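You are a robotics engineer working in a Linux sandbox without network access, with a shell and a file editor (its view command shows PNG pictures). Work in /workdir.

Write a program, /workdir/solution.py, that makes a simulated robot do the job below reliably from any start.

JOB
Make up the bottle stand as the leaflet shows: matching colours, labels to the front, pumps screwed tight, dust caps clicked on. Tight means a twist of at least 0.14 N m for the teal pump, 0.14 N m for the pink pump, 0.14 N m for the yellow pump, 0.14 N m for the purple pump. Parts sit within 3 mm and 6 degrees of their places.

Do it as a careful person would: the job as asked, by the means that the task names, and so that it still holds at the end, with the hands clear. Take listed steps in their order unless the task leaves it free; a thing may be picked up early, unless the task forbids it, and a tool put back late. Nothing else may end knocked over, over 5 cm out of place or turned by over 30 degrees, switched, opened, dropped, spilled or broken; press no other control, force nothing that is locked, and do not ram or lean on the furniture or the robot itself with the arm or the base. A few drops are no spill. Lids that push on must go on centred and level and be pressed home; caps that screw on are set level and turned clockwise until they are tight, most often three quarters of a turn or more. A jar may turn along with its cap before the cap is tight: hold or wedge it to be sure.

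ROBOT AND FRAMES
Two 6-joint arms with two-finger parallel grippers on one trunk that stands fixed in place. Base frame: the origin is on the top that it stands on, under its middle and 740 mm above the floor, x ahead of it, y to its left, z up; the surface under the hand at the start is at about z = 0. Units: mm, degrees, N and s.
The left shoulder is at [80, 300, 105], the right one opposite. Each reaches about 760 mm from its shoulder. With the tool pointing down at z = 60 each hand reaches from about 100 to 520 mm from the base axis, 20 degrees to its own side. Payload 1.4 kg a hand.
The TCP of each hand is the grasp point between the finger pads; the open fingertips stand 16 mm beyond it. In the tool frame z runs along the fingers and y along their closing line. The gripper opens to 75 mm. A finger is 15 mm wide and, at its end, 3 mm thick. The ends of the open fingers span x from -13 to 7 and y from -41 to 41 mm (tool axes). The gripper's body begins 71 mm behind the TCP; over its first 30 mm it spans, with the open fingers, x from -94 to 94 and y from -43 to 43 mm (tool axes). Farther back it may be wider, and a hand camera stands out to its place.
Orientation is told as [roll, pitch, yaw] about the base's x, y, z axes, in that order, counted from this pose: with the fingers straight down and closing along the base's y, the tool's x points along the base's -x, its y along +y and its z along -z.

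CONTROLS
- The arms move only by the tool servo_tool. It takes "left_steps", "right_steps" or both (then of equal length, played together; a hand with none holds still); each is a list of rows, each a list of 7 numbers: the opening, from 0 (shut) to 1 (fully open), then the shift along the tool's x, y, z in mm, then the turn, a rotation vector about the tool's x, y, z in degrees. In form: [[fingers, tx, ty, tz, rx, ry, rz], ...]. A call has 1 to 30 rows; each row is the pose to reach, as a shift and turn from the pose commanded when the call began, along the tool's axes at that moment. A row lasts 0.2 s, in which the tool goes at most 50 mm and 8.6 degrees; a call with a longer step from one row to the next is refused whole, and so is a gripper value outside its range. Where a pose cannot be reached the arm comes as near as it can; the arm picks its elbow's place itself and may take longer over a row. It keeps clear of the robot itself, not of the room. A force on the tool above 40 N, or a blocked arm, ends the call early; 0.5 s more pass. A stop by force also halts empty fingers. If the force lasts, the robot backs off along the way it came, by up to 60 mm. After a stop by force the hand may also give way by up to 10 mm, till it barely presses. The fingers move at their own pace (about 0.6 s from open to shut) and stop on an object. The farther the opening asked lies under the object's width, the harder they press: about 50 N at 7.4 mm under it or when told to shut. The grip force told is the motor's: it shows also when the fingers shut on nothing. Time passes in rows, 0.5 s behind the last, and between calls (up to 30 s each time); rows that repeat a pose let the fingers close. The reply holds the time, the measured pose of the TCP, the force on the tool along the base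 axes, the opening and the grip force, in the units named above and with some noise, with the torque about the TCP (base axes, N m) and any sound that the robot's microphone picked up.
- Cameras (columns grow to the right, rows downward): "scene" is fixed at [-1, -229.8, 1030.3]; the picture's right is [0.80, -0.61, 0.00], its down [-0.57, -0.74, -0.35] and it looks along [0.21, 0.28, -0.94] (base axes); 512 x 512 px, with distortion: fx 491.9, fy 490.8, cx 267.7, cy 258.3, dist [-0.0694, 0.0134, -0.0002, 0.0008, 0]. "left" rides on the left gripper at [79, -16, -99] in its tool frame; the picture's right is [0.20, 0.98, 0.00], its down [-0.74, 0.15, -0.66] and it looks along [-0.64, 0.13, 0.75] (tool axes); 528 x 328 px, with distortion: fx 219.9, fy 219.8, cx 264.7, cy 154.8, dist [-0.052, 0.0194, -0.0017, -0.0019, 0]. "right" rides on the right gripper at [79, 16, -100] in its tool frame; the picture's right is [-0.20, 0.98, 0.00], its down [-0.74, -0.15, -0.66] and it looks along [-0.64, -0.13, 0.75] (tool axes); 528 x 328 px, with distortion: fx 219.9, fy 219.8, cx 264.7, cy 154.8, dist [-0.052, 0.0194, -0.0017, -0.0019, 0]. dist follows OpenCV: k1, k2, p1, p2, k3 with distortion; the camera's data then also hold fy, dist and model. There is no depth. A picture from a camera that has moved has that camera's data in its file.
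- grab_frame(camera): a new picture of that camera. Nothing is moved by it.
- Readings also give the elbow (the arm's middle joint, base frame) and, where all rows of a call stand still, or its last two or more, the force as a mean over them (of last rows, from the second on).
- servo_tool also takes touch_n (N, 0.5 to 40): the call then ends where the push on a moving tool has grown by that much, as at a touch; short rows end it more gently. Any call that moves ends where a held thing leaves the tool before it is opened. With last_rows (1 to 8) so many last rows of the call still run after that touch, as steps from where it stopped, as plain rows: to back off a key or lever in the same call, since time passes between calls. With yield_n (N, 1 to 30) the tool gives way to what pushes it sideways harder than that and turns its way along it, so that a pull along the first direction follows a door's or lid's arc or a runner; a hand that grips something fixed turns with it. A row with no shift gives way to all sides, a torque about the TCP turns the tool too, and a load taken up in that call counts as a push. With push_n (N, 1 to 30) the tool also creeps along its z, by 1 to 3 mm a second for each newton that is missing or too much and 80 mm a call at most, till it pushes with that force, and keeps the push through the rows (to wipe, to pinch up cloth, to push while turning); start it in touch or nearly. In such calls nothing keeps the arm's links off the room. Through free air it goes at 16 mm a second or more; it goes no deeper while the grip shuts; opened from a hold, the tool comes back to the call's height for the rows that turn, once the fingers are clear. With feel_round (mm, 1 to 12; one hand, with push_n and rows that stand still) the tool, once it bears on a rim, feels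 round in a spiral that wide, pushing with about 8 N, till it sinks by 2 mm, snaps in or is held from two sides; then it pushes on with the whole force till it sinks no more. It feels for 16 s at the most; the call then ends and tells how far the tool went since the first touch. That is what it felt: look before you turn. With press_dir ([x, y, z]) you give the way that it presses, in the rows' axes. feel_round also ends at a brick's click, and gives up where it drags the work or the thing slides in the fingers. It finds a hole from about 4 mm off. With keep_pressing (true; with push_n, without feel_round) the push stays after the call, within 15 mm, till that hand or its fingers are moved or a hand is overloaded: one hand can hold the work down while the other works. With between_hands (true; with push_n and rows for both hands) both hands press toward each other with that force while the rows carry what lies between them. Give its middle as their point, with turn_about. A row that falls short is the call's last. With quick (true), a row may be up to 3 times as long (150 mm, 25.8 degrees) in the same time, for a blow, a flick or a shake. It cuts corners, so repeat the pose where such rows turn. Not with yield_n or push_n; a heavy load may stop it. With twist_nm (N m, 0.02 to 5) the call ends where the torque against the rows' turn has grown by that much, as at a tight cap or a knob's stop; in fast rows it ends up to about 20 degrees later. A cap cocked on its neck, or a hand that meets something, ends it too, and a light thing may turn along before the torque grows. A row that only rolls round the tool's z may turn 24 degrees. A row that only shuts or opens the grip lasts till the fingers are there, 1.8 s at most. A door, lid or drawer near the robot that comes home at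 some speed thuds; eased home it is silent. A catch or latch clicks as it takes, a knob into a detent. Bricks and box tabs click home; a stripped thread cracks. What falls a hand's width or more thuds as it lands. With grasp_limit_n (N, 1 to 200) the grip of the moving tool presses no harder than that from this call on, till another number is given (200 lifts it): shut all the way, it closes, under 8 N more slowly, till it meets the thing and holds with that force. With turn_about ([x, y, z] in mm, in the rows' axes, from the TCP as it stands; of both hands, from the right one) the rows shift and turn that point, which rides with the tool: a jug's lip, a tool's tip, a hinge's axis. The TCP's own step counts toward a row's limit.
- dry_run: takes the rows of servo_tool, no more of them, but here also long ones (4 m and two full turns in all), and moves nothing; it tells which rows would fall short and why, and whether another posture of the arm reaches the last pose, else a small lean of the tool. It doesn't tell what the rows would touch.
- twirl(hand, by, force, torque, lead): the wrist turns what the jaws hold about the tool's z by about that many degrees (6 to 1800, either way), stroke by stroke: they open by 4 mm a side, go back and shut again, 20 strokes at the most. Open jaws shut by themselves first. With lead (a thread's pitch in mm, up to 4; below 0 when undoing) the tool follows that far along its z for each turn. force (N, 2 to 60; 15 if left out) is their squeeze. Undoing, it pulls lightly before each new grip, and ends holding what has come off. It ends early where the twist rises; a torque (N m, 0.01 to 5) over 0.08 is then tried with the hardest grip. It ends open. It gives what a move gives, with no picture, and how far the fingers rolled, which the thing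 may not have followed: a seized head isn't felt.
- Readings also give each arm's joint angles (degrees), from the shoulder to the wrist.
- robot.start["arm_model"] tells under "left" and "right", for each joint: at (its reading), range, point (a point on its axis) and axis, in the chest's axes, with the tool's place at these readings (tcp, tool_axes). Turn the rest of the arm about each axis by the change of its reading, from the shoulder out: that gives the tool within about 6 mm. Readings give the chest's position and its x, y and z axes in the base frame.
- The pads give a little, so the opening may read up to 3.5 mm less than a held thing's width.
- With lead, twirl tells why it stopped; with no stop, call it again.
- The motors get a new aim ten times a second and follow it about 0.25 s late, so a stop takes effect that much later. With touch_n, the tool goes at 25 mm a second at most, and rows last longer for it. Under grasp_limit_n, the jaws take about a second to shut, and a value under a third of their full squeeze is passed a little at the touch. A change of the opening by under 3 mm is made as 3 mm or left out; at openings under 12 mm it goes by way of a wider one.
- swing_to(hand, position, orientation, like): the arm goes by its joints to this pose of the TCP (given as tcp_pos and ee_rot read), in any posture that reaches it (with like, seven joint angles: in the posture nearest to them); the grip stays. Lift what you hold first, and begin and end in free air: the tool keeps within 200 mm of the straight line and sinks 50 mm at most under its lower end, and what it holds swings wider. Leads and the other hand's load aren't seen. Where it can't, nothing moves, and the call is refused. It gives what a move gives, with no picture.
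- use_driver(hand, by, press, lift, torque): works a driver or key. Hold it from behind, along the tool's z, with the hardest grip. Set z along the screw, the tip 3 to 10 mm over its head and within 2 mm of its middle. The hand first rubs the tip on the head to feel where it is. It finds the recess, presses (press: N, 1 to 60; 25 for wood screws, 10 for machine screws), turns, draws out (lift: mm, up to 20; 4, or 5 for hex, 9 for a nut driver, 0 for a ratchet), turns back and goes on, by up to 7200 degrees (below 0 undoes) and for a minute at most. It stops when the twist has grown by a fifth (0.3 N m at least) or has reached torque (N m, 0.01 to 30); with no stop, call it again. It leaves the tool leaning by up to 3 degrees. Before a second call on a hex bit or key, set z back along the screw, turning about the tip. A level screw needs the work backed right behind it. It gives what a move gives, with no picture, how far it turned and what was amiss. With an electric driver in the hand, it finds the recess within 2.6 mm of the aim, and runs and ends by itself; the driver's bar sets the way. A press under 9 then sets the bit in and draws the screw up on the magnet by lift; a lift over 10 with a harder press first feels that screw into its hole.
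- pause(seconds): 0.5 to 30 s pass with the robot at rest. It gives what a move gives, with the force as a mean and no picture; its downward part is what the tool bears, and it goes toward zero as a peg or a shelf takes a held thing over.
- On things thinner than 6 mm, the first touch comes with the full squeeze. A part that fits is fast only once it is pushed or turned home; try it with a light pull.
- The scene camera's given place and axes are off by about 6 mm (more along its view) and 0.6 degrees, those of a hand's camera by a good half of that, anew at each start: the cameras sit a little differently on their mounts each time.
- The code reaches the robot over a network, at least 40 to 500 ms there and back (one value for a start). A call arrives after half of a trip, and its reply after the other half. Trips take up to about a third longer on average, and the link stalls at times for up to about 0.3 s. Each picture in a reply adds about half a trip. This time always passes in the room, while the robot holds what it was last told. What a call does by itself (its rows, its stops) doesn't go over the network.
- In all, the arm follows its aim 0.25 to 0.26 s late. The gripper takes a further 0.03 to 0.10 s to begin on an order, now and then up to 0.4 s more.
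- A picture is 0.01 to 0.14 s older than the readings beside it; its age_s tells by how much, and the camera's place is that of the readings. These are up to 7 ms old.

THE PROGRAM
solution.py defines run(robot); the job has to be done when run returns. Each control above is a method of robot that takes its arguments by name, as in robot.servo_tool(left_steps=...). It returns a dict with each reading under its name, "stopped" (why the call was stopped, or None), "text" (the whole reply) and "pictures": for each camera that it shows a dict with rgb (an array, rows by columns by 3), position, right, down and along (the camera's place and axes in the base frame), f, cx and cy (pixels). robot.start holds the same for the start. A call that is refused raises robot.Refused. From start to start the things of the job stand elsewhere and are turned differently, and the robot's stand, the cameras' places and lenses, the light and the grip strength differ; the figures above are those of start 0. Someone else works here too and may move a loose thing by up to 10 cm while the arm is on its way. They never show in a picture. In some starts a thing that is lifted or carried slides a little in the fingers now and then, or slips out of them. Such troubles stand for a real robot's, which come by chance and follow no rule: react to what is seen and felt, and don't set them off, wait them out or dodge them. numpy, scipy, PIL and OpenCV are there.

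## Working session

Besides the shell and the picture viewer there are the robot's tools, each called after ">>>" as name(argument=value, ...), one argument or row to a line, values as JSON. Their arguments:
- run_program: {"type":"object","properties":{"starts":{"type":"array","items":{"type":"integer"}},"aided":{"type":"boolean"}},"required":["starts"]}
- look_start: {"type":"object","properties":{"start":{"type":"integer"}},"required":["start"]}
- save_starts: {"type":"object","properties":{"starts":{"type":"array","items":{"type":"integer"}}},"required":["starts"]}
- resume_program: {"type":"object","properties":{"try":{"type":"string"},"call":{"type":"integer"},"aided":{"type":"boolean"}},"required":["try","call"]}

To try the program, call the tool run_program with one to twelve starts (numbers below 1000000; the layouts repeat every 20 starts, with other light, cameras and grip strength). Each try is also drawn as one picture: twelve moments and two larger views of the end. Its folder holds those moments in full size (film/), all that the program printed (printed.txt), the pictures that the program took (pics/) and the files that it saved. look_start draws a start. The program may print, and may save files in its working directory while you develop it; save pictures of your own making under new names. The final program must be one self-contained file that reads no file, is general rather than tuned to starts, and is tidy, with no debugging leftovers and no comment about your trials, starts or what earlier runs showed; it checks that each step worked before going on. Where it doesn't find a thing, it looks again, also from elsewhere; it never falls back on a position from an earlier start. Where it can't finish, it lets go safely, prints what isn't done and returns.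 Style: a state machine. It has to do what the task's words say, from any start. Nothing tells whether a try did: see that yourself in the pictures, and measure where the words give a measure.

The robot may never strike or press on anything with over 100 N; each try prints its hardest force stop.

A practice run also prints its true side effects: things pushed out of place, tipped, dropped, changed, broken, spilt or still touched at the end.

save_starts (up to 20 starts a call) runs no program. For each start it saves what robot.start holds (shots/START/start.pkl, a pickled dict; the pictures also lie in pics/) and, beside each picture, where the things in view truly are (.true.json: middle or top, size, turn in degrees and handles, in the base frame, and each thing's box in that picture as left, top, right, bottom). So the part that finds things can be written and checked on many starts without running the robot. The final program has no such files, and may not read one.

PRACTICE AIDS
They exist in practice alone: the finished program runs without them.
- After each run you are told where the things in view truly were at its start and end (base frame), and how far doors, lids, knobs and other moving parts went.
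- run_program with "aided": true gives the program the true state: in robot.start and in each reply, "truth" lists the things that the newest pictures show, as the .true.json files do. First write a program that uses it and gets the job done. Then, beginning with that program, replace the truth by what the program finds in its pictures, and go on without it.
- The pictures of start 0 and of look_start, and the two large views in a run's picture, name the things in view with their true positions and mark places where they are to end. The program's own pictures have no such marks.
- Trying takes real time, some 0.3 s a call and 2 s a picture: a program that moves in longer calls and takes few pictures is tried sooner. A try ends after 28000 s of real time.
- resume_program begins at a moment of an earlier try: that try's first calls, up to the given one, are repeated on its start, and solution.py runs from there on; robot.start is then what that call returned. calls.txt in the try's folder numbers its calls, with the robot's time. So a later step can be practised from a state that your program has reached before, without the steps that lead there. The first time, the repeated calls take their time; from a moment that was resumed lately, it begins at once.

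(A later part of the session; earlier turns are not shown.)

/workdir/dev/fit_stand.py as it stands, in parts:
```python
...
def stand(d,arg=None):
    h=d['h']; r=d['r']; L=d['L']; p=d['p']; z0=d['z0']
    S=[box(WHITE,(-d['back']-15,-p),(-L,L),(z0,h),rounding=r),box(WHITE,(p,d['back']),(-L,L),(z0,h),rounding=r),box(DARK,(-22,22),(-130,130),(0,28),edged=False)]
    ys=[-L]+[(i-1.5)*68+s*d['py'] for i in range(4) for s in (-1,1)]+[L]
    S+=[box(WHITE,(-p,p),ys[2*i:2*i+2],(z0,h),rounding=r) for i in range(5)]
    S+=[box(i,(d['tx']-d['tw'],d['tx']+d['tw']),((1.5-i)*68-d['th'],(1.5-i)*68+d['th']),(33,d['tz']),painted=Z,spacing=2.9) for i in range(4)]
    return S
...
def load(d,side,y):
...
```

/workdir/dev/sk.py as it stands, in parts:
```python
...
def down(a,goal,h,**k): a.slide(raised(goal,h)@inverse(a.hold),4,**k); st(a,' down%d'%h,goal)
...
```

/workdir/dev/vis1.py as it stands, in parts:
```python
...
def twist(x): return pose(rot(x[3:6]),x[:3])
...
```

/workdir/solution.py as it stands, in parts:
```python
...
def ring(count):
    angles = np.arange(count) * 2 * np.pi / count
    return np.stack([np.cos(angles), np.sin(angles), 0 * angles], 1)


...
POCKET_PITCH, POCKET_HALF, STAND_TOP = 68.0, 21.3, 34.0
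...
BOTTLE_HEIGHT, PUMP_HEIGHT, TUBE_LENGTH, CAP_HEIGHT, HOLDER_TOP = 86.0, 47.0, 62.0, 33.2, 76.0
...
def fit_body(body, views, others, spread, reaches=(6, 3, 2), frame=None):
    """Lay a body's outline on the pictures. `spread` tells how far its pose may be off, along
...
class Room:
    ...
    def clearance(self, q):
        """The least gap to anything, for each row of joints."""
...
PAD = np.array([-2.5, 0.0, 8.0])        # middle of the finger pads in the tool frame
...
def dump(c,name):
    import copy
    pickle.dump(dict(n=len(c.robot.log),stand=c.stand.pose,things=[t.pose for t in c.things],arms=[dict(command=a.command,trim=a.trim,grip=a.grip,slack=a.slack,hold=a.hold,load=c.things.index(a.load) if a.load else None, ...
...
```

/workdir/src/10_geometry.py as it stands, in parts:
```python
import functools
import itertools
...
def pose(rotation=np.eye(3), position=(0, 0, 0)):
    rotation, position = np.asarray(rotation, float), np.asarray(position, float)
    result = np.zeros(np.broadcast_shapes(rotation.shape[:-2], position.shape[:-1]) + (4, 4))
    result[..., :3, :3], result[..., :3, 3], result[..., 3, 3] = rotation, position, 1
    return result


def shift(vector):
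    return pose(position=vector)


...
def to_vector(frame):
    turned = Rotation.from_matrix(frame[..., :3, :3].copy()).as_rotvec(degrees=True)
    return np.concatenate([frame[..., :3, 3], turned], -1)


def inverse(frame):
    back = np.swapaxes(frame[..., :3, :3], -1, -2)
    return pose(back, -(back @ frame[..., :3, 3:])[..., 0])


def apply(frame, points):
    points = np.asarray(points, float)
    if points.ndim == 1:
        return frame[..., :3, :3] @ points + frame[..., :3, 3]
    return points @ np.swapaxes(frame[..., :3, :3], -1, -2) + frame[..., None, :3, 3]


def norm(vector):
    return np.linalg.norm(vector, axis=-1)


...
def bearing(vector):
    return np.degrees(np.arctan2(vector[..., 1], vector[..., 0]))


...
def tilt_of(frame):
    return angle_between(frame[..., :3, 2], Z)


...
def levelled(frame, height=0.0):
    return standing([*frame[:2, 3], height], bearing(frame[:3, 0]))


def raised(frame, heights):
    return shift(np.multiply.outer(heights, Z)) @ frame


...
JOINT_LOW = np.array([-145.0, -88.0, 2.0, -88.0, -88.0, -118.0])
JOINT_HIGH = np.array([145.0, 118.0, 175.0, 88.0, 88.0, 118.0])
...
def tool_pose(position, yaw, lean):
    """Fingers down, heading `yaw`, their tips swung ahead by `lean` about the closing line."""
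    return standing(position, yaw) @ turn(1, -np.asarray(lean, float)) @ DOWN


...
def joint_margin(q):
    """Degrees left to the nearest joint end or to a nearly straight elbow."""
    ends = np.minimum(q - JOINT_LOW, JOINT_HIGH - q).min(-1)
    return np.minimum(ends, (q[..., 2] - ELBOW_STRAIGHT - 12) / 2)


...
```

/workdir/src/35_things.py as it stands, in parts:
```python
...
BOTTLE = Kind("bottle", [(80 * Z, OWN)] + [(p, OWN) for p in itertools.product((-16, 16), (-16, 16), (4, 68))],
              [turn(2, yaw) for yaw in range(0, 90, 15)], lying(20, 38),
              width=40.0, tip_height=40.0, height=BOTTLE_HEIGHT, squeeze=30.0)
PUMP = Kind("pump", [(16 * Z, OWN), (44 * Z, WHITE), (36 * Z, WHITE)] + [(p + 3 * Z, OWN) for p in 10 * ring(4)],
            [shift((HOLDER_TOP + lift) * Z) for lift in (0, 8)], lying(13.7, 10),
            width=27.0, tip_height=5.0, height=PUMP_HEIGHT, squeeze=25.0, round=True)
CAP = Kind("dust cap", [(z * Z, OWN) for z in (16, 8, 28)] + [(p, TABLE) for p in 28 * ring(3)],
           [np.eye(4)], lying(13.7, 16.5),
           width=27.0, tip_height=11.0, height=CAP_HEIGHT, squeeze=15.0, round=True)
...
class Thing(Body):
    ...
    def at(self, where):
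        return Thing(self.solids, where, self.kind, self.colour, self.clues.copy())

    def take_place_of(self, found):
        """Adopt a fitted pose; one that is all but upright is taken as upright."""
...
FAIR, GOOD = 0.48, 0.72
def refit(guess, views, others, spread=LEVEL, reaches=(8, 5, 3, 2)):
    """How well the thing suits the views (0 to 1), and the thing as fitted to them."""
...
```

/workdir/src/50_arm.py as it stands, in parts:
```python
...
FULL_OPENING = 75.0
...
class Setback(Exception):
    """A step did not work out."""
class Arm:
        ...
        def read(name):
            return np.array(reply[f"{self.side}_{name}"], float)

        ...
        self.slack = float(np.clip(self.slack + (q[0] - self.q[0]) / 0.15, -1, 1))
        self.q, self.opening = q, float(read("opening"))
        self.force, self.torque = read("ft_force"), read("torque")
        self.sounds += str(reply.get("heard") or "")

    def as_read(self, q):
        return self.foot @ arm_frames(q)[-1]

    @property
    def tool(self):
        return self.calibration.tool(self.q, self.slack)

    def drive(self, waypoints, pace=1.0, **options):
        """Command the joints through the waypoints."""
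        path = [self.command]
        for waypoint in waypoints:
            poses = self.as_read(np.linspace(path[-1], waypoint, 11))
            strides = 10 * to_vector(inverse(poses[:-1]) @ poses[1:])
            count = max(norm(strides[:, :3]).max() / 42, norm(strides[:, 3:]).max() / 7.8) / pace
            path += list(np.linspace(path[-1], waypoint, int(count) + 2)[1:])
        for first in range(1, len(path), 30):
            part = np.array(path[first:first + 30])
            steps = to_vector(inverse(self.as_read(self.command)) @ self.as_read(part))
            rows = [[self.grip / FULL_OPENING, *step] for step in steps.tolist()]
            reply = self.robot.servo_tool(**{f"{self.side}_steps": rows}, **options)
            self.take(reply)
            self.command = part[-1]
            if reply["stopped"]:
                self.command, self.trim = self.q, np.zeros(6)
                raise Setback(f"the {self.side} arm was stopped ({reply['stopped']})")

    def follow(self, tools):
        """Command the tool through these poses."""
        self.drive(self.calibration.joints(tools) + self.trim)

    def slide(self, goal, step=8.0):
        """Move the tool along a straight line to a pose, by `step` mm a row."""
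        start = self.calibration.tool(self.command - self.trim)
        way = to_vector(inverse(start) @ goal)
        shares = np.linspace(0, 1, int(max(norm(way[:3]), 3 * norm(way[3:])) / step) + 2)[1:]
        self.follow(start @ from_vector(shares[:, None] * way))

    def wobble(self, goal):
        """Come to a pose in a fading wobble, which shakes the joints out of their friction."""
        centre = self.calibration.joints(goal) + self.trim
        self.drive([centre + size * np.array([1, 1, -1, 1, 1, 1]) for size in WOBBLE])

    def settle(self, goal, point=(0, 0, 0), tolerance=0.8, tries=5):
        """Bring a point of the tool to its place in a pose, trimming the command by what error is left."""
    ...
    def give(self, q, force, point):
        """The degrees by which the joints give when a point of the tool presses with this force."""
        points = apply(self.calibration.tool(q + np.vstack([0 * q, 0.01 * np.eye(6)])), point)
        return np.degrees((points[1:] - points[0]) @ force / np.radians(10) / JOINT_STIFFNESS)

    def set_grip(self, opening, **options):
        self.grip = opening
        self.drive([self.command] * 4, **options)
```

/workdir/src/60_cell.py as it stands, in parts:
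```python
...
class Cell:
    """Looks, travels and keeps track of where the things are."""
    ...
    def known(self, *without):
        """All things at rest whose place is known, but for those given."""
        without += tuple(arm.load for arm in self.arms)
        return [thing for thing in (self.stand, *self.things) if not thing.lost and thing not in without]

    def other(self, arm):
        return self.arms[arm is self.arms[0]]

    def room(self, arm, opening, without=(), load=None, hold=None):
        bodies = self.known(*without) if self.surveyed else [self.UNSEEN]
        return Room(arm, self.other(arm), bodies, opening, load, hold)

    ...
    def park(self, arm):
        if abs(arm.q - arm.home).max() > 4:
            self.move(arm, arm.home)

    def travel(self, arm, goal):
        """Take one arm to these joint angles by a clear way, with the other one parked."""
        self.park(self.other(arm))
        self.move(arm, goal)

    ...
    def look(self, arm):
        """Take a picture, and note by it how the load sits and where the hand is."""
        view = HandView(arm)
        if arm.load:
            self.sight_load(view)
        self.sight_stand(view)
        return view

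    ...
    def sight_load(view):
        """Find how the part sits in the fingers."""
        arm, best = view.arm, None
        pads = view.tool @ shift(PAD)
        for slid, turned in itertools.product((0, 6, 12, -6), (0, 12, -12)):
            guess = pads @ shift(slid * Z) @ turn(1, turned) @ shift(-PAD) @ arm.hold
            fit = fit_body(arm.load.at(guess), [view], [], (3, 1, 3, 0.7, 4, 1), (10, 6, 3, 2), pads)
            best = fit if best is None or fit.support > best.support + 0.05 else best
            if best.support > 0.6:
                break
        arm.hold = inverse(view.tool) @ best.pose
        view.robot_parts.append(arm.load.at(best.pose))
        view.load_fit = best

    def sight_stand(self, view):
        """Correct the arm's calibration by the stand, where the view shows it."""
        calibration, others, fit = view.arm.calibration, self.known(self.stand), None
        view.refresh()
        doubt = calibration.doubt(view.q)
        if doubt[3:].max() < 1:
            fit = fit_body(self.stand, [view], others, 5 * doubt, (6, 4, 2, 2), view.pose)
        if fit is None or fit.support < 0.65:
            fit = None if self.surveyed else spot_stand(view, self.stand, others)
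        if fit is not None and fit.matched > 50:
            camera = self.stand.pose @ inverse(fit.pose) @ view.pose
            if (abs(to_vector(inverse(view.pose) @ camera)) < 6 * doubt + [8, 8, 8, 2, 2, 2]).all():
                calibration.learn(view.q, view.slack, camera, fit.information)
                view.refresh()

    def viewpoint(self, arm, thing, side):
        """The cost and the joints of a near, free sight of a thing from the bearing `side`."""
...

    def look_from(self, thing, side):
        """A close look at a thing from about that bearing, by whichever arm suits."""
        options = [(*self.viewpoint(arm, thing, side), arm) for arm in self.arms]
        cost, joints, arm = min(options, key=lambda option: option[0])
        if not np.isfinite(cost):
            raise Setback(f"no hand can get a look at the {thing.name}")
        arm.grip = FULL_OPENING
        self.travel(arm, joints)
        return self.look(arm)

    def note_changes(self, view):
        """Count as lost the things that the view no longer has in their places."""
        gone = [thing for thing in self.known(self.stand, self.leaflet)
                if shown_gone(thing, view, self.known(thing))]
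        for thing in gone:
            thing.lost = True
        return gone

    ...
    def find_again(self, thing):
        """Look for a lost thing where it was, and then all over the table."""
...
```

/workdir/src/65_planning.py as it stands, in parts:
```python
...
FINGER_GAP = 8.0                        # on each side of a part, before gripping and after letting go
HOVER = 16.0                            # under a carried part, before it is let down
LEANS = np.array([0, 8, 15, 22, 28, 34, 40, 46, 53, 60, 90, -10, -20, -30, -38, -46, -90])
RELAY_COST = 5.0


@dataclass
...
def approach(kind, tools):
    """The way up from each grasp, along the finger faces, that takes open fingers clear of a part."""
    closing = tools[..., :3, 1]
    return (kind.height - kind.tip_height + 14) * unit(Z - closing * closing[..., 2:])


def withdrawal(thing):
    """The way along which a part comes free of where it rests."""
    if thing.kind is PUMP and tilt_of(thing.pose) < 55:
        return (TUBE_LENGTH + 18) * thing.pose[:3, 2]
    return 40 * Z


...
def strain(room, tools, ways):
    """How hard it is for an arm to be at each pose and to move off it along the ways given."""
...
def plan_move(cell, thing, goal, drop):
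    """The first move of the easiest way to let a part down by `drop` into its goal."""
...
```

```bash
cd /workdir; python - <<'E'
p='src/50_arm.py'; s=open(p).read()
s=s.replace("        for waypoint in waypoints:\n","        for waypoint in np.clip(waypoints, JOINT_LOW, JOINT_HIGH):\n")
s=s.replace('''    def drive(''','''    @property
    def holding(self):
        return self.load is not None and abs(self.opening - self.load.kind.width) < 4.5

    def drive(''')
open(p,'w').write(s)
p='src/65_planning.py'; s=open(p).read()
s+='''def upright_hand(thing, tip_height, yaws):
    """Tool poses with the fingers straight down about a thing's axis."""
    return tool_pose(thing.pose[:3, 3] + (tip_height + 16) * Z, yaws, 0) @ shift(-PAD[0] * X)


def plan_stroke(cell, thing, tip_height, opening, longest):
    """An arm, and the headings of its widest clockwise turn about a thing, up to `longest` degrees."""
    options = []
    for arm in cell.arms:
        yaws = bearing(thing.middle - arm.foot[:3, 3]) + np.arange(126, -127, -STROKE_STEP)
        cost = strain(cell.room(arm, opening, [thing]), upright_hand(thing, tip_height, yaws), [65 * Z])
        for first, last in itertools.combinations_with_replacement(range(len(yaws)), 2):
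            span, worst = yaws[first] - yaws[last], cost[first:last + 1].max()
            if span <= longest and np.isfinite(worst):
                far = norm(thing.middle - arm.foot[:3, 3])
                options.append((worst + far / 100 - span / 15, arm, yaws[first:last + 1]))
    if not options:
        raise Setback(f"no hand can stand upright over the {thing.name}")
    return min(options, key=lambda option: option[0])[1:]


'''
s=s.replace("RELAY_COST = 5.0\n","RELAY_COST = 5.0\nSTROKE_STEP = 7.0                       # degrees a row when screwing\n")
open(p,'w').write(s)
E
cat > src/70_job.py <<'E'
# ---------------------------------------------------------------------------
# The job, as a state machine
# ---------------------------------------------------------------------------

@dataclass
class Fitting:
    """Heights of a part over the origin of what bears it, and those over its set-on height
    at which it may catch on the way down."""
    set_on: float
    home: float
    catches: tuple


FITTINGS = {BOTTLE: Fitting(12.0, 12.0, (22,)), PUMP: Fitting(78.0, 70.5, (70, 8)),
            CAP: Fitting(20.3, 19.2, (27, 5))}
AIM_OFFSETS = np.vstack([0 * Z, 0 * Z, 1.6 * ring(4), 3.0 * ring(4)])
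SCREW_SQUEEZE, SCREW_OPENING, SCREW_TIP_HEIGHT = 30.0, 39.0, 6.0
THREAD_PITCH, MOST_TURNS, TIGHT_TWIST = 2.5, 5, 0.25
PRESS_OPENING, PRESS_FORCES = 12.0, (8, 14, 18, 22, 26, 30, 33)
SETBACKS_PER_STEP, SETBACKS_IN_ALL = 7, 45


@dataclass(eq=False)
class Step:
    """One part that has to go on what bears it."""
    part: Thing
    bearer: Thing
    offset: float = 0.0         # along the bearer's y axis
    needs: "Step" = None
    done: bool = False
    setbacks: int = 0
    trouble: str = "what it goes on is not ready"

    @property
    def fitting(self):
        return FITTINGS[self.part.kind]

    def place(self, height):
        return self.bearer.pose @ shift([0, self.offset, height])


class State(enum.Enum):
    """Each state is handled by the method of Job that its value names."""
    SURVEY = "survey"
    CHOOSE = "choose"
    LOCATE = "locate"
    REACH = "reach"
    PICK = "pick"
    CARRY = "carry"
    LOWER = "lower"
    RELEASE = "release"
    SCREW = "screw"
    PRESS = "press"
    CHECK = "check"
    REVIEW = "review"
    RECOVER = "recover"
    FINISH = "finish"
    END = None


class Job:
    def __init__(self, robot):
        self.robot, self.cell = robot, Cell(robot)
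        self.steps = [Step(bottle, self.cell.stand, (1.5 - bottle.colour) * POCKET_PITCH)
                      for bottle in self.cell.bottles]
        for parts in (self.cell.pumps, self.cell.caps):
            self.steps += [Step(part, below.part, needs=below) for part, below in zip(parts, self.steps[-4:])]
        self.step = self.plan = self.origin = None
        self.arm = self.cell.arms[0]
        self.setbacks = 0

    def run(self):
        state = State.SURVEY
        while state is not State.END:
            try:
                state = getattr(self, state.value)()
            except (Setback, self.robot.Refused) as trouble:
                print(f"{state.value}: {trouble}")
                self.setbacks += 1
                if self.step:
                    self.step.setbacks, self.step.trouble = self.step.setbacks + 1, str(trouble)
                state = State.RECOVER if self.setbacks < SETBACKS_IN_ALL else State.FINISH

    # Finding the work

    def survey(self):
        self.cell.survey()
        return State.CHOOSE

    def choose(self):
        """Bottles, then pumps, then caps; of these, the one that has given the least trouble."""
        waiting = [step for step in self.steps if not step.done and step.setbacks < SETBACKS_PER_STEP
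                   and (step.needs is None or step.needs.done)]
        self.step = min((step for step in waiting if step.part.kind is waiting[0].part.kind),
                        key=lambda step: step.setbacks // 2, default=None)
        return State.LOCATE if self.step else State.REVIEW

    def locate(self):
        cell, part = self.cell, self.step.part
        for thing in cell.things:
            if thing.lost and (thing is part or not thing.searched_in_vain):
                cell.find_again(thing)
                thing.searched_in_vain = thing.lost
        if part.lost:
            raise Setback(f"the {part.name} is nowhere to be seen")
        for _ in range(3):
            if not part.label_known:
                unseen = np.argsort(-part.clues)[:2]
                view = cell.look_from(part, *(bearing(-part.pose[:3, 0]) + 90 * unseen))
                self.confirm(view)
        return State.REACH

    def confirm(self, view):
        """Place the part anew by one view, or count it as lost."""
        part = self.step.part
        score, found = refit(part, [view], self.cell.known(part))
        trace("confirm", part.name, score, to_vector(inverse(part.pose) @ found.pose), found.clues)
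        if score < FAIR:
            part.lost = True
            raise Setback(f"the {part.name} is not where it was")
        part.take_place_of(found)

    # Moving a part

    def reach(self):
        """Bring the open hand over the part, and see that nothing has been moved meanwhile."""
        cell, step, part = self.cell, self.step, self.step.part
        plan = self.plan = plan_move(cell, part, step.place(step.fitting.set_on), step.fitting.catches[0])
        arm = self.arm = plan.arm
        trace("plan", part.name, arm.side, 180 - tilt_of(plan.grasp), plan.cost, plan.final)
        planned = part.pose @ plan.grasp
        hover = shift(approach(part.kind, planned)) @ planned
        stations = [arm.calibration.joints(hover)]
        high = arm.calibration.joints(raised(hover, 85))
        arm.grip = part.kind.width + 2 * FINGER_GAP
        if hover[2, 3] < 100 and joint_margin(high) > 0 and cell.room(arm, arm.grip).clearance(high) > 15:
            stations.insert(0, high)
        for station in stations:
            cell.travel(arm, station)
            view = cell.look(arm)
            gone = cell.note_changes(view)
            if gone:
                raise Setback(f"the {gone[0].name} is not where it was")
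        self.confirm(view)
        moved = to_vector(inverse(planned) @ part.pose @ plan.grasp)
        if norm(moved[:3]) > 7 or norm(moved[3:]) > 8:
            raise Setback(f"the {part.name} does not stand as planned for")
        return State.PICK

    def pick(self):
        arm, part = self.arm, self.step.part
        tool = part.pose @ self.plan.grasp
        arm.slide(tool, 6)
        if arm.settle(tool, PAD, 1.2, 3) > 4:
            raise Setback(f"the fingers do not get round the {part.name}")
        arm.set_grip(0, grasp_limit_n=part.kind.squeeze)
        arm.load, arm.hold, self.origin = part, inverse(arm.tool) @ part.pose, part.pose
        self.feel_load()
        arm.slide(shift(withdrawal(part)) @ tool)
        self.feel_load()
        self.cell.look(arm)
        return State.CARRY

    def feel_load(self):
        if not self.arm.holding:
            raise Setback(f"the {self.arm.load.name} is not between the fingers")

    def catches(self):
        if self.plan.final:
            return self.step.fitting.catches
        return (TUBE_LENGTH,) if self.arm.load.kind is PUMP and tilt_of(self.plan.goal) < 55 else ()

    def hand_for(self, height, offset=0 * Z):
        """The tool pose that puts the held part so high over its goal."""
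        return shift(offset) @ raised(self.plan.goal, height) @ inverse(self.arm.hold)

    def height(self):
        return (self.arm.tool @ self.arm.hold)[2, 3] - self.plan.goal[2, 3]

    def carry(self):
        joints = self.arm.calibration.joints(self.hand_for(max(self.catches(), default=0) + HOVER))
        if joint_margin(joints) < -1:
            raise Setback(f"the {self.arm.load.name} sits too far askew in the fingers")
        self.cell.travel(self.arm, joints)
        self.feel_load()
        return State.LOWER

    def aim(self):
        """See the held part and what it goes on in one picture, and shift the goal to suit."""
        self.feel_load()
        view, bearer = self.cell.look(self.arm), self.step.bearer
        if self.plan.final and bearer is not self.cell.stand:
            fit = fit_body(bearer, [view], self.cell.known(bearer), (1.5, 1.5, 0, 0, 0, 3), (5, 3, 2))
            trace("aim", to_vector(inverse(bearer.pose) @ fit.pose), fit.matched, fit.expected)
            if fit.support > 0.4:
                bearer.pose = fit.pose
                self.plan.goal[:2, 3] = fit.pose[:2, 3]

    def lower(self):
        """Let the part down, past each height at which it may catch, till it is borne."""
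        arm = self.arm
        for catch in self.catches():
            arm.slide(self.hand_for(catch + 8), 6)
            self.pass_catch(catch)
        arm.slide(self.hand_for(-4), 4)
        trace("down", self.height(), arm.force)
        if self.height() > 5:
            raise Setback(f"the {arm.load.name} does not go all the way down")
        return State.RELEASE

    def pass_catch(self, catch):
        arm, below, passed = self.arm, max(catch - 10, -4), max(catch - 4.5, 3)
        leading = -TUBE_LENGTH * Z if catch >= TUBE_LENGTH else 0 * Z
        for offset in AIM_OFFSETS:
            self.aim()
            error = arm.settle(self.hand_for(catch + 4, offset), apply(arm.hold, leading), 0.6)
            arm.slide(self.hand_for(below, offset), 3)
            trace("catch", catch, error, self.height(), arm.force)
            if self.height() > passed:
                arm.wobble(self.hand_for(below, offset))
                trace("wobbled", self.height(), arm.force)
            if self.height() <= passed:
                return
            arm.slide(self.hand_for(catch + 6, offset), 4)
        raise Setback(f"the {arm.load.name} catches on the {self.step.bearer.name}")

    def release(self):
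        arm, part = self.arm, self.arm.load
        self.feel_load()
        tool = self.hand_for(0)
        arm.slide(tool)
        arm.set_grip(part.kind.width + 2 * FINGER_GAP)
        part.pose, arm.load = self.plan.goal, None
        arm.slide(shift(approach(part.kind, tool)) @ tool)
        if not self.plan.final:
            self.step.relays += 1
            return State.CHOOSE
        return {BOTTLE: State.CHECK, PUMP: State.SCREW, CAP: State.PRESS}[part.kind]

    # Fastening

    def seat_of(self, step, views):
        """How the views show a part to sit: its shift and turn from home, or None if it is not there."""
        part, home = step.part, step.place(step.fitting.home)
        guess = part.at(levelled(home, part.pose[2, 3]))
        score, found = refit(guess, views, self.cell.known(part), (0.5, 0.5, 6, 0.5, 0.5, 5))
        trace("seat", part.name, score, to_vector(inverse(home) @ found.pose))
        return to_vector(inverse(home) @ found.pose) if score > FAIR else None

    def screw(self):
        """Turn the pump clockwise, stroke by stroke, till two strokes running meet a firm twist."""
        cell, step, pump = self.cell, self.step, self.step.part
        depth = step.fitting.set_on - step.fitting.home
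        pump.pose = step.place(step.fitting.set_on)
        arm, yaws = plan_stroke(cell, pump, SCREW_TIP_HEIGHT - depth, SCREW_OPENING, 196)
        self.arm, arm.grip = arm, SCREW_OPENING
        cell.travel(arm, arm.calibration.joints(upright_hand(pump, PUMP_HEIGHT + 12, yaws[0])))
        seat = self.seat_of(step, [cell.look(arm)])
        if seat is None or seat[2] > depth + 5:
            pump.lost = True
            raise Setback(f"the {pump.name} does not sit on its bottle")
        turned = firm_strokes = 0
        arm.slide(self.screwing_hand(yaws[0], turned), 6)
        arm.settle(self.screwing_hand(yaws[0], turned), PAD, 1.0, 3)
        while firm_strokes < 2:
            if turned > 360 * MOST_TURNS:
                raise Setback(f"the {pump.name} turns without getting tight")
            rows, firm = self.stroke(yaws, turned)
            turned, firm_strokes = turned + rows * STROKE_STEP, firm_strokes + 1 if firm else 0
            arm.follow(self.screwing_hand(yaws[rows::-1], turned))
        trace("turned", turned, len(yaws), arm.side, arm.trim)
        pump.pose = step.place(step.fitting.home)
        arm.slide(upright_hand(pump, PUMP_HEIGHT + 14, yaws[0]))
        return State.CHECK

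    def screwing_hand(self, yaws, turned):
        fitting = self.step.fitting
        sunk = np.minimum(turned * THREAD_PITCH / 360, fitting.set_on - fitting.home)
        return upright_hand(self.step.part, SCREW_TIP_HEIGHT - sunk, yaws)

    def stroke(self, yaws, turned):
        """Grip, turn and let go; tells how many rows were turned and whether the twist got firm."""
        arm, rows = self.arm, 0
        arm.set_grip(0, grasp_limit_n=SCREW_SQUEEZE)
        if abs(arm.opening - PUMP.width) > 4.5:
            raise Setback(f"the fingers miss the collar of the {self.step.part.name}")
        twists = [arm.torque[2]]
        while rows < len(yaws) - 1 and twists[-1] < TIGHT_TWIST:
            headings = yaws[rows + 1:rows + (10 if rows else 4)]
            arm.follow(raised(self.screwing_hand(headings, turned), -2.5))
            rows += len(headings)
            twists.append(arm.torque[2])
        trace("stroke", np.array(twists))
        arm.set_grip(SCREW_OPENING)
        return rows, twists[-1] >= TIGHT_TWIST

    def press(self):
        """Press the cap with the fingertips, harder and harder, till it is heard to click."""
        cell, step, cap = self.cell, self.step, self.step.part
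        arm, yaws = plan_stroke(cell, cap, CAP_HEIGHT, PRESS_OPENING, 0)
        self.arm, arm.grip = arm, CAP.width + 2 * FINGER_GAP
        touch, tips = upright_hand(cap, CAP_HEIGHT, yaws[0]) @ shift(PAD[0] * X), 16 * Z
        cell.travel(arm, arm.calibration.joints(raised(touch, 16)))
        if self.seat_of(step, [cell.look(arm)]) is None:
            cap.lost = True
            raise Setback(f"the cap does not sit on the {step.bearer.name}")
        arm.set_grip(PRESS_OPENING, grasp_limit_n=200)
        arm.settle(raised(touch, 6), tips)
        joints, arm.sounds = arm.calibration.joints(touch), ""
        for force in PRESS_FORCES:
            if not arm.sounds:
                arm.drive(np.linspace(arm.command, joints + arm.trim + arm.give(joints, -force * Z, tips), 4)[1:])
                trace("press", force, arm.force, apply(arm.tool, tips) - apply(touch, tips), arm.sounds)
        arm.drive(np.linspace(arm.command, joints + arm.trim, 4)[1:])
        arm.slide(raised(touch, 16))
        arm.set_grip(CAP.width + 2 * FINGER_GAP)
        if "snap" not in arm.sounds and "click" not in arm.sounds:
            raise Setback(f"the cap does not click onto the {step.bearer.name}")
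        cap.pose = step.place(step.fitting.home)
        return State.CHECK

    # Checking

    def sits_home(self, step, views):
        seat = self.seat_of(step, views)
        return seat is not None and abs(seat[2]) < 4 and (step.part.kind.round or abs(seat[5]) < 7)

    def check(self):
        step = self.step
        views = [self.cell.look(self.arm)]
        if not self.sits_home(step, views):
            views += [self.cell.look_from(step.part, side) for side in (150, 210)]
            if not self.sits_home(step, views):
                step.part.lost = True
                raise Setback(f"the {step.part.name} does not sit as it should")
        step.done = True
        return State.CHOOSE

    def review(self):
        return State.FINISH

    # Setbacks and the end

    def recover(self):
        """Get the hand clear; a part that it still holds is tried again, or else put back."""
        arm = self.arm
        if not self.cell.surveyed:
            return State.SURVEY if self.setbacks < 3 else State.FINISH
        if arm.load and not arm.holding:
            arm.load.pose, arm.load.lost = levelled(arm.tool @ arm.hold), True
            arm.load = None
        if not arm.load:
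            arm.set_grip(min(max(arm.opening + 12, arm.grip), FULL_OPENING))
        self.rise(arm)
        if not arm.load:
            return State.CHOOSE
        if self.step.setbacks > SETBACKS_PER_STEP:
            return State.FINISH
        if self.step.setbacks % 2 == 0 or self.step.setbacks == SETBACKS_PER_STEP:
            self.plan.goal, self.plan.final = self.origin, False
        return State.CARRY

    def rise(self, arm):
        """Lift the hand straight up till it is clear, as far as the arm allows."""
        tools = raised(arm.tool, np.arange(0, 101, 10))
        joints = arm.calibration.joints(tools)
        gaps = self.cell.room(arm, arm.opening, load=arm.load, hold=arm.hold).clearance(joints)
        merit = np.minimum(gaps, 12) + np.minimum(tools[:, 2, 3], 150) / 100 - 100 * (joint_margin(joints) < 0)
        arm.slide(tools[merit.argmax()])

    def finish(self):
        for arm in (self.arm, self.cell.other(self.arm)):
            try:
                self.cell.park(arm)
            except (Setback, self.robot.Refused) as trouble:
                print(f"finish: {trouble}")
        for step in self.steps:
            if not step.done:
                print(f"Not done: {step.part.name} on the {step.bearer.name} ({step.trouble}).")
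        if all(step.done for step in self.steps):
            print("The bottle stand is made up.")
        return State.END


E
sed -i 's/    setbacks: int = 0/    setbacks: int = 0\n    relays: int = 0/' src/70_job.py
sed -i 's/^import functools/import enum\nimport functools/' src/10_geometry.py
sed -i 's/^    lost: bool = True .*/&\n    searched_in_vain: bool = False/' src/35_things.py
cat > src/90_main.py <<'E'
def run(robot):
    Job(robot).run()
E
python - <<'E'
p='/workdir/src/60_cell.py'; s=open(p).read()
s=s.replace("""        arm.hold = inverse(view.tool) @ best.pose
""","""        trace("load", to_vector(shift(-PAD) @ inverse(view.tool) @ best.pose @ inverse(arm.hold) @ shift(PAD)), best.matched, best.expected, arm.opening)
        arm.hold = inverse(view.tool) @ best.pose
""").replace("        view.load_fit = best\n","")
s=s.replace("""        if fit is None or fit.support < 0.65:
""","""        if self.surveyed and fit: trace("stand", to_vector(inverse(self.stand.pose) @ fit.pose), fit.matched, fit.expected)
        if fit is None or fit.support < 0.65:
""")
open(p,'w').write(s)
E
cat > dev/pre.py <<'E'
import pickle, time, traceback, os
np.set_printoptions(precision=2,suppress=True,linewidth=200)
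TRACE=[]; REC=[None]
def trace(*a):
    TRACE.append('%d '%len(REC[0].log)+' '.join('%.2f'%x if isinstance(x,float) else ' '.join(str(x).split()) for x in a))
_print=print
def print(*a): trace('##',*a); _print(len(REC[0].log),*a)
class Recorder:
    def __init__(s,robot): s.r=robot; s.start=robot.start; s.Refused=robot.Refused; s.log=[]; REC[0]=s
    def __getattr__(s,n):
        def f(**k):
            r=getattr(s.r,n)(**k); s.log.append((n,k,r))
            odd=[l for l in r['text'].split('\n') if n=='servo_tool' and not l.startswith(('left','right','chest','time'))]
            if odd: trace('!!',odd)
            return r
        return f
    def save(s): pickle.dump((s.start,s.log),open('log.pkl','wb')); open('trace.txt','w').write('\n'.join(TRACE)+'\n')
def main(robot): Job(robot).run()
def run(robot):
    rec=Recorder(robot)
    try: main(rec)
    except Exception: print(traceback.format_exc()[-700:])
    rec.save()
E
cat > dev/build.sh <<'E'
#!/bin/bash
# build.sh: the real program (trace lines dropped); build.sh dev [extra.py]: with recorder and trace
cd /workdir
if [ -n "$1" ]; then shift; cat src/[0-8]*.py dev/pre.py "$@" > solution.py; else cat src/*.py | grep -v 'trace(' > solution.py; fi
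python -c "import ast;ast.parse(open('/workdir/solution.py').read())"
E
sed -i '2a def trace(*a): pass' dev/lib.py
dev/build.sh dev; python -m pyflakes solution.py 2>/dev/null | head
```

```text
(no output)
```

>>> run_program(
  starts=[25,20],
  aided=true,
)

```text
start 25: the program ran to its end; ended at 216 s after 132 calls; force stops 0; side effects: none; picture: runs/017_start25/film.png
truly, at the start (base frame, mm): teal refill bottle middle [473.0, 283.0, 43.0], turned -60.0 degrees; pink refill bottle middle [215.0, 223.0, 43.0], turned -140.0 degrees; yellow refill bottle middle [302.0, 238.0, 43.0], turned -105.0 degrees; purple refill bottle middle [443.0, 112.0, 43.0], turned -121.0 degrees; teal pump middle [301.0, -210.0, 69.0], turned -91.0 degrees; dust cap middle [238.0, -324.0, 17.0], turned -35.0 degrees; pink pump middle [192.0, -208.0, 69.0], turned -91.0 degrees; yellow pump middle [356.0, -211.0, 69.0], turned -91.0 degrees; dust cap middle [385.0, -342.0, 17.0], turned -112.0 degrees; purple pump middle [247.0, -209.0, 69.0], turned -91.0 degrees; dust cap middle [301.0, -401.0, 17.0], turned -100.0 degrees; pump holder middle [274.0, -210.0, 38.0], turned -1.0 degrees; bottle stand middle [312.0, 0.0, 17.0], turned -90.0 degrees; bottle stand leaflet middle [594.0, 6.0, 133.0], turned -91.0 degrees
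truly, at the end (base frame, mm): teal refill bottle middle [320.0, 102.0, 55.0], turned -90.0 degrees; pink refill bottle middle [215.0, 223.0, 43.0], turned -140.0 degrees; yellow refill bottle middle [302.0, 238.0, 43.0], turned -105.0 degrees; purple refill bottle middle [443.0, 112.0, 43.0], turned -121.0 degrees; teal pump middle [301.0, -210.0, 69.0], turned -91.0 degrees; dust cap middle [238.0, -324.0, 17.0], turned -35.0 degrees; pink pump middle [192.0, -208.0, 69.0], turned -91.0 degrees; dust cap middle [189.0, -421.0, 17.0], turned -88.0 degrees; yellow pump middle [356.0, -211.0, 69.0], turned -91.0 degrees; dust cap middle [385.0, -342.0, 17.0], turned -112.0 degrees; purple pump middle [247.0, -209.0, 69.0], turned -91.0 degrees; dust cap middle [301.0, -401.0, 17.0], turned -100.0 degrees; bottle stand middle [312.0, 0.0, 17.0], turned -90.0 degrees; pump holder middle [274.0, -210.0, 38.0], turned -1.0 degrees; bottle stand leaflet middle [594.0, 6.0, 133.0], turned -91.0 degrees
132 Traceback (most recent call last):
  File "solution.py", line 1931, in run
    try: main(rec)
         ~~~~^^^^^
  File "solution.py", line 1928, in main
    def main(robot): Job(robot).run()
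                     ~~~~~~~~~~~~~~^^
  File "solution.py", line 1602, in run
    state = getattr(self, state.value)()
  File "solution.py", line 1635, in locate
    view = cell.look_from(part, *(bearing(-part.pose[:3, 0]) + 90 * unseen))
TypeError: Cell.look_from() takes 3 positional arguments but 4 were given

start 20: the program ran to its end; ended at 268 s after 149 calls; force stops 0; side effects: none; picture: runs/017_start20/film.png
truly, at the start (base frame, mm): teal refill bottle middle [330.0, 377.0, 43.0], turned -25.0 degrees; pink refill bottle middle [256.0, 238.0, 43.0], turned -88.0 degrees; yellow refill bottle middle [190.0, 383.0, 43.0], turned -96.0 degrees; purple refill bottle middle [363.0, 287.0, 43.0], turned 54.0 degrees; teal pump middle [334.0, -226.0, 69.0], turned -90.0 degrees; dust cap middle [250.0, -300.0, 17.0], turned -90.0 degrees; pink pump middle [224.0, -226.0, 69.0], turned -90.0 degrees; dust cap middle [170.0, -368.0, 17.0], turned 100.0 degrees; yellow pump middle [389.0, -226.0, 69.0], turned -90.0 degrees; dust cap middle [430.0, -325.0, 17.0], turned -112.0 degrees; purple pump middle [279.0, -226.0, 69.0], turned -90.0 degrees; dust cap middle [269.0, -408.0, 17.0], turned -108.0 degrees; pump holder middle [306.0, -226.0, 38.0], turned 0.0 degrees; bottle stand middle [312.0, 50.0, 17.0], turned -90.0 degrees; bottle stand leaflet middle [607.0, -12.0, 133.0], turned -97.0 degrees
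truly, at the end (base frame, mm): teal refill bottle middle [320.0, 152.0, 55.0], turned -89.0 degrees; pink refill bottle middle [320.0, 85.0, 55.0], turned -90.0 degrees; yellow refill bottle middle [190.0, 383.0, 43.0], turned -96.0 degrees; purple refill bottle middle [363.0, 287.0, 43.0], turned 54.0 degrees; teal pump middle [334.0, -226.0, 69.0], turned -90.0 degrees; dust cap middle [250.0, -300.0, 17.0], turned -90.0 degrees; pink pump middle [224.0, -226.0, 69.0], turned -90.0 degrees; yellow pump middle [389.0, -226.0, 69.0], turned -90.0 degrees; dust cap middle [430.0, -325.0, 17.0], turned -112.0 degrees; purple pump middle [279.0, -226.0, 69.0], turned -90.0 degrees; dust cap middle [269.0, -408.0, 17.0], turned -108.0 degrees; bottle stand middle [312.0, 50.0, 17.0], turned -90.0 degrees; pump holder middle [306.0, -226.0, 38.0], turned 0.0 degrees; bottle stand leaflet middle [607.0, -12.0, 133.0], turned -97.0 degrees
149 Traceback (most recent call last):
  File "solution.py", line 1931, in run
    try: main(rec)
         ~~~~^^^^^
  File "solution.py", line 1928, in main
    def main(robot): Job(robot).run()
                     ~~~~~~~~~~~~~~^^
  File "solution.py", line 1602, in run
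    state = getattr(self, state.value)()
  File "solution.py", line 1635, in locate
    view = cell.look_from(part, *(bearing(-part.pose[:3, 0]) + 90 * unseen))
TypeError: Cell.look_from() takes 3 positional arguments but 4 were given
```

```bash
cd /workdir; python - <<'E'
p='/workdir/src/60_cell.py'; s=open(p).read()
s=s.replace('''    def look_from(self, thing, side):
        """A close look at a thing from about that bearing, by whichever arm suits."""
        options = [(*self.viewpoint(arm, thing, side), arm) for arm in self.arms]''','''    def look_from(self, thing, *sides):
        """A close look at a thing from one of these bearings, by whichever arm suits."""
        options = [(*self.viewpoint(arm, thing, side), arm) for arm in self.arms for side in sides]''')
open(p,'w').write(s)
E
cat runs/017_start20/trace.txt | head -30 | cut -c1-150; dev/build.sh dev
```

```text
112 plan teal bottle left 8.00 0.35 True
114 stand [ 0. -0. -0. 0. -0. -0.] 0 0
114 confirm teal bottle 0.90 [ 1.53 -0.21 0.1 0. 0. 1.17] [ 3.43 0. 0. -2.23]
119 load [-0.49 -0.13 -0.96 -0.31 -0.44 -0.37] 150 158 39.50
119 stand [ 0. -0. -0. 0. 0. 0.] 0 0
122 load [ 0.23 -0.19 -0.27 -0.03 0.11 0.49] 133 160 39.50
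122 stand [ 0.31 0.46 -0.25 0.15 0.21 0.19] 216 219
125 catch 22 0.60 14.35 [ 1.2 -0.2 0.3]
126 down -0.09 [-1.6 0.3 2.2]
130 stand [-0.02 0.61 0.09 0.09 0.15 0.16] 204 216
130 seat teal bottle 0.82 [ 0.06 0.12 -1.1 -0.12 0.29 0.3 ]
130 plan pink bottle left 8.00 0.76 True
132 stand [-0.76 0.07 0.35 0.1 -0.11 -0.11] 310 318
132 confirm pink bottle 0.92 [ 0.2 -0.86 0.1 -0. 0. 0.85] [ 2.17 -0.37 0. -0.79]
138 load [ 0.48 -0.18 -1.43 0.47 -0.06 -0.59] 92 113 39.50
138 stand [ 0.06 0.7 0.42 0.01 -0.13 0.04] 116 116
141 load [-0.01 0.07 0.45 0.09 0.27 0.09] 88 112 39.50
141 stand [ 0.71 0.22 0.11 -0.29 0.18 0.16] 143 143
144 catch 22 0.53 13.92 [ 0.2 -0.9 0.7]
145 down -0.57 [ 0.2 -0.1 -0.6]
149 stand [-1.56 -0.48 -0.92 -0.23 0.31 -0.08] 224 224
149 seat pink bottle 0.84 [-0.35 0.11 -2.31 -0.02 -0.17 5. ]
149 ## Traceback (most recent call last): File "solution.py", line 1931, in run try: main(rec) ~~~~^^^^^ File "solution.py", line 1928, in main def ma
```

>>> run_program(
  starts=[25,20],
  aided=true,
)

```text
start 25: the program ran to its end; ended at 2477 s after 1305 calls; force stops 0; side effects: refill shampoo pump is still touched; refill shampoo is still touched; picture: runs/018_start25/film.png
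truly, at the start (base frame, mm): teal refill bottle middle [473.0, 283.0, 43.0], turned -60.0 degrees; pink refill bottle middle [215.0, 223.0, 43.0], turned -140.0 degrees; yellow refill bottle middle [302.0, 238.0, 43.0], turned -105.0 degrees; purple refill bottle middle [443.0, 112.0, 43.0], turned -121.0 degrees; teal pump middle [301.0, -210.0, 69.0], turned -91.0 degrees; dust cap middle [238.0, -324.0, 17.0], turned -35.0 degrees; pink pump middle [192.0, -208.0, 69.0], turned -91.0 degrees; yellow pump middle [356.0, -211.0, 69.0], turned -91.0 degrees; dust cap middle [385.0, -342.0, 17.0], turned -112.0 degrees; purple pump middle [247.0, -209.0, 69.0], turned -91.0 degrees; dust cap middle [301.0, -401.0, 17.0], turned -100.0 degrees; pump holder middle [274.0, -210.0, 38.0], turned -1.0 degrees; bottle stand middle [312.0, 0.0, 17.0], turned -90.0 degrees; bottle stand leaflet middle [594.0, 6.0, 133.0], turned -91.0 degrees
truly, at the end (base frame, mm): teal refill bottle middle [261.0, 403.0, 181.0], turned -63.0 degrees; pink refill bottle middle [320.0, 34.0, 55.0], turned -90.0 degrees; yellow refill bottle middle [320.0, -34.0, 55.0], turned -91.0 degrees; purple refill bottle middle [320.0, -102.0, 55.0], turned -92.0 degrees; teal pump middle [244.0, 394.0, 186.0], turned -20.0 degrees; dust cap middle [238.0, -324.0, 17.0], turned -35.0 degrees; pink pump middle [320.0, 34.0, 75.0], turned -55.0 degrees; dust cap middle [189.0, -421.0, 17.0], turned -88.0 degrees; yellow pump middle [320.0, -34.0, 75.0], turned -73.0 degrees; dust cap middle [385.0, -342.0, 17.0], turned -112.0 degrees; purple pump middle [320.0, -102.0, 75.0], turned -92.0 degrees; dust cap middle [301.0, -401.0, 17.0], turned -100.0 degrees; pump holder middle [274.0, -210.0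, 38.0], turned -1.0 degrees; bottle stand middle [313.0, 0.0, 17.0], turned -90.0 degrees
291 screw: the left arm was stopped (stopped in row 9 (left hand): the held thing left the tool; the commanded pose is now the measured one)
387 screw: the teal pump does not sit on its bottle
402 pick: the fingers do not get round the pink pump
1193 lower: the teal pump catches on the teal bottle
1290 lower: the teal pump catches on the teal bottle
1294 lower: the teal pump does not go all the way down
1297 lower: the teal pump does not go all the way down
1300 lower: the teal pump does not go all the way down
1303 lower: the teal pump does not go all the way down
1305 Not done: teal pump on the teal bottle (the teal pump does not go all the way down).
1305 Not done: dust cap on the teal pump (what it goes on is not ready).
1305 Not done: dust cap on the pink pump (what it goes on is not ready).
1305 Not done: dust cap on the yellow pump (what it goes on is not ready).
1305 Not done: dust cap on the purple pump (what it goes on is not ready).

start 20: the program ran to its end; ended at 2021 s after 1018 calls; force stops 0; side effects: none; picture: runs/018_start20/film.png
truly, at the start (base frame, mm): teal refill bottle middle [330.0, 377.0, 43.0], turned -25.0 degrees; pink refill bottle middle [256.0, 238.0, 43.0], turned -88.0 degrees; yellow refill bottle middle [190.0, 383.0, 43.0], turned -96.0 degrees; purple refill bottle middle [363.0, 287.0, 43.0], turned 54.0 degrees; teal pump middle [334.0, -226.0, 69.0], turned -90.0 degrees; dust cap middle [250.0, -300.0, 17.0], turned -90.0 degrees; pink pump middle [224.0, -226.0, 69.0], turned -90.0 degrees; dust cap middle [170.0, -368.0, 17.0], turned 100.0 degrees; yellow pump middle [389.0, -226.0, 69.0],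 turned -90.0 degrees; dust cap middle [430.0, -325.0, 17.0], turned -112.0 degrees; purple pump middle [279.0, -226.0, 69.0], turned -90.0 degrees; dust cap middle [269.0, -408.0, 17.0], turned -108.0 degrees; pump holder middle [306.0, -226.0, 38.0], turned 0.0 degrees; bottle stand middle [312.0, 50.0, 17.0], turned -90.0 degrees; bottle stand leaflet middle [607.0, -12.0, 133.0], turned -97.0 degrees
truly, at the end (base frame, mm): teal refill bottle middle [351.0, 138.0, 77.0], turned -62.0 degrees; pink refill bottle middle [320.0, 84.0, 55.0], turned -90.0 degrees; yellow refill bottle middle [320.0, 16.0, 55.0], turned -90.0 degrees; purple refill bottle middle [320.0, -52.0, 55.0], turned -91.0 degrees; teal pump middle [313.0, 157.0, 66.0], turned -21.0 degrees; dust cap middle [250.0, -300.0, 17.0], turned -90.0 degrees; pink pump middle [227.0, -226.0, 69.0], turned -90.0 degrees; dust cap middle [320.0, -52.0, 119.0], turned -125.0 degrees; yellow pump middle [320.0, 16.0, 83.0], turned -63.0 degrees; dust cap middle [430.0, -325.0, 17.0], turned -112.0 degrees; purple pump middle [320.0, -52.0, 75.0], turned -72.0 degrees; dust cap middle [269.0, -408.0, 17.0], turned -108.0 degrees; pump holder middle [306.0, -226.0, 38.0], turned 0.0 degrees; bottle stand middle [313.0, 50.0, 17.0], turned -90.0 degrees
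211 screw: no hand can stand upright over the teal pump
273 lower: the left arm was stopped (stopped in row 4 (left hand): the arm was blocked (hand on something outside); the commanded pose is now the measured one)
284 lower: the teal pump does not go all the way down
294 lower: the teal pump does not go all the way down
302 lower: the teal pump does not go all the way down
322 carry: the pink pump sits too far askew in the fingers
323 carry: the pink pump sits too far askew in the fingers
331 lower: the pink pump does not go all the way down
372 screw: no hand can stand upright over the yellow pump
376 reach: the teal pump is not where it was
466 lower: the purple pump catches on the purple bottle
607 carry: the pink pump sits too far askew in the fingers
655 screw: no hand can stand upright over the yellow pump
684 screw: no hand can stand upright over the yellow pump
686 reach: no grasp takes the teal pump to its place
697 carry: the pink pump sits too far askew in the fingers
698 carry: the pink pump sits too far askew in the fingers
745 screw: no hand can stand upright over the yellow pump
774 screw: no hand can stand upright over the yellow pump
776 reach: no grasp takes the teal pump to its place
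787 carry: the pink pump sits too far askew in the fingers
831 screw: no hand can stand upright over the yellow pump
861 press: no hand can stand upright over the dust cap
885 press: no hand can stand upright over the dust cap
916 press: no hand can stand upright over the dust cap
938 press: no hand can stand upright over the dust cap
964 press: no hand can stand upright over the dust cap
987 press: no hand can stand upright over the dust cap
1015 press: no hand can stand upright over the dust cap
1018 Not done: teal pump on the teal bottle (no grasp takes the teal pump to its place).
1018 Not done: pink pump on the pink bottle (the pink pump sits too far askew in the fingers).
1018 Not done: yellow pump on the yellow bottle (no hand can stand upright over the yellow pump).
1018 Not done: dust cap on the teal pump (what it goes on is not ready).
1018 Not done: dust cap on the pink pump (what it goes on is not ready).
1018 Not done: dust cap on the yellow pump (what it goes on is not ready).
1018 Not done: dust cap on the purple pump (no hand can stand upright over the dust cap).
```

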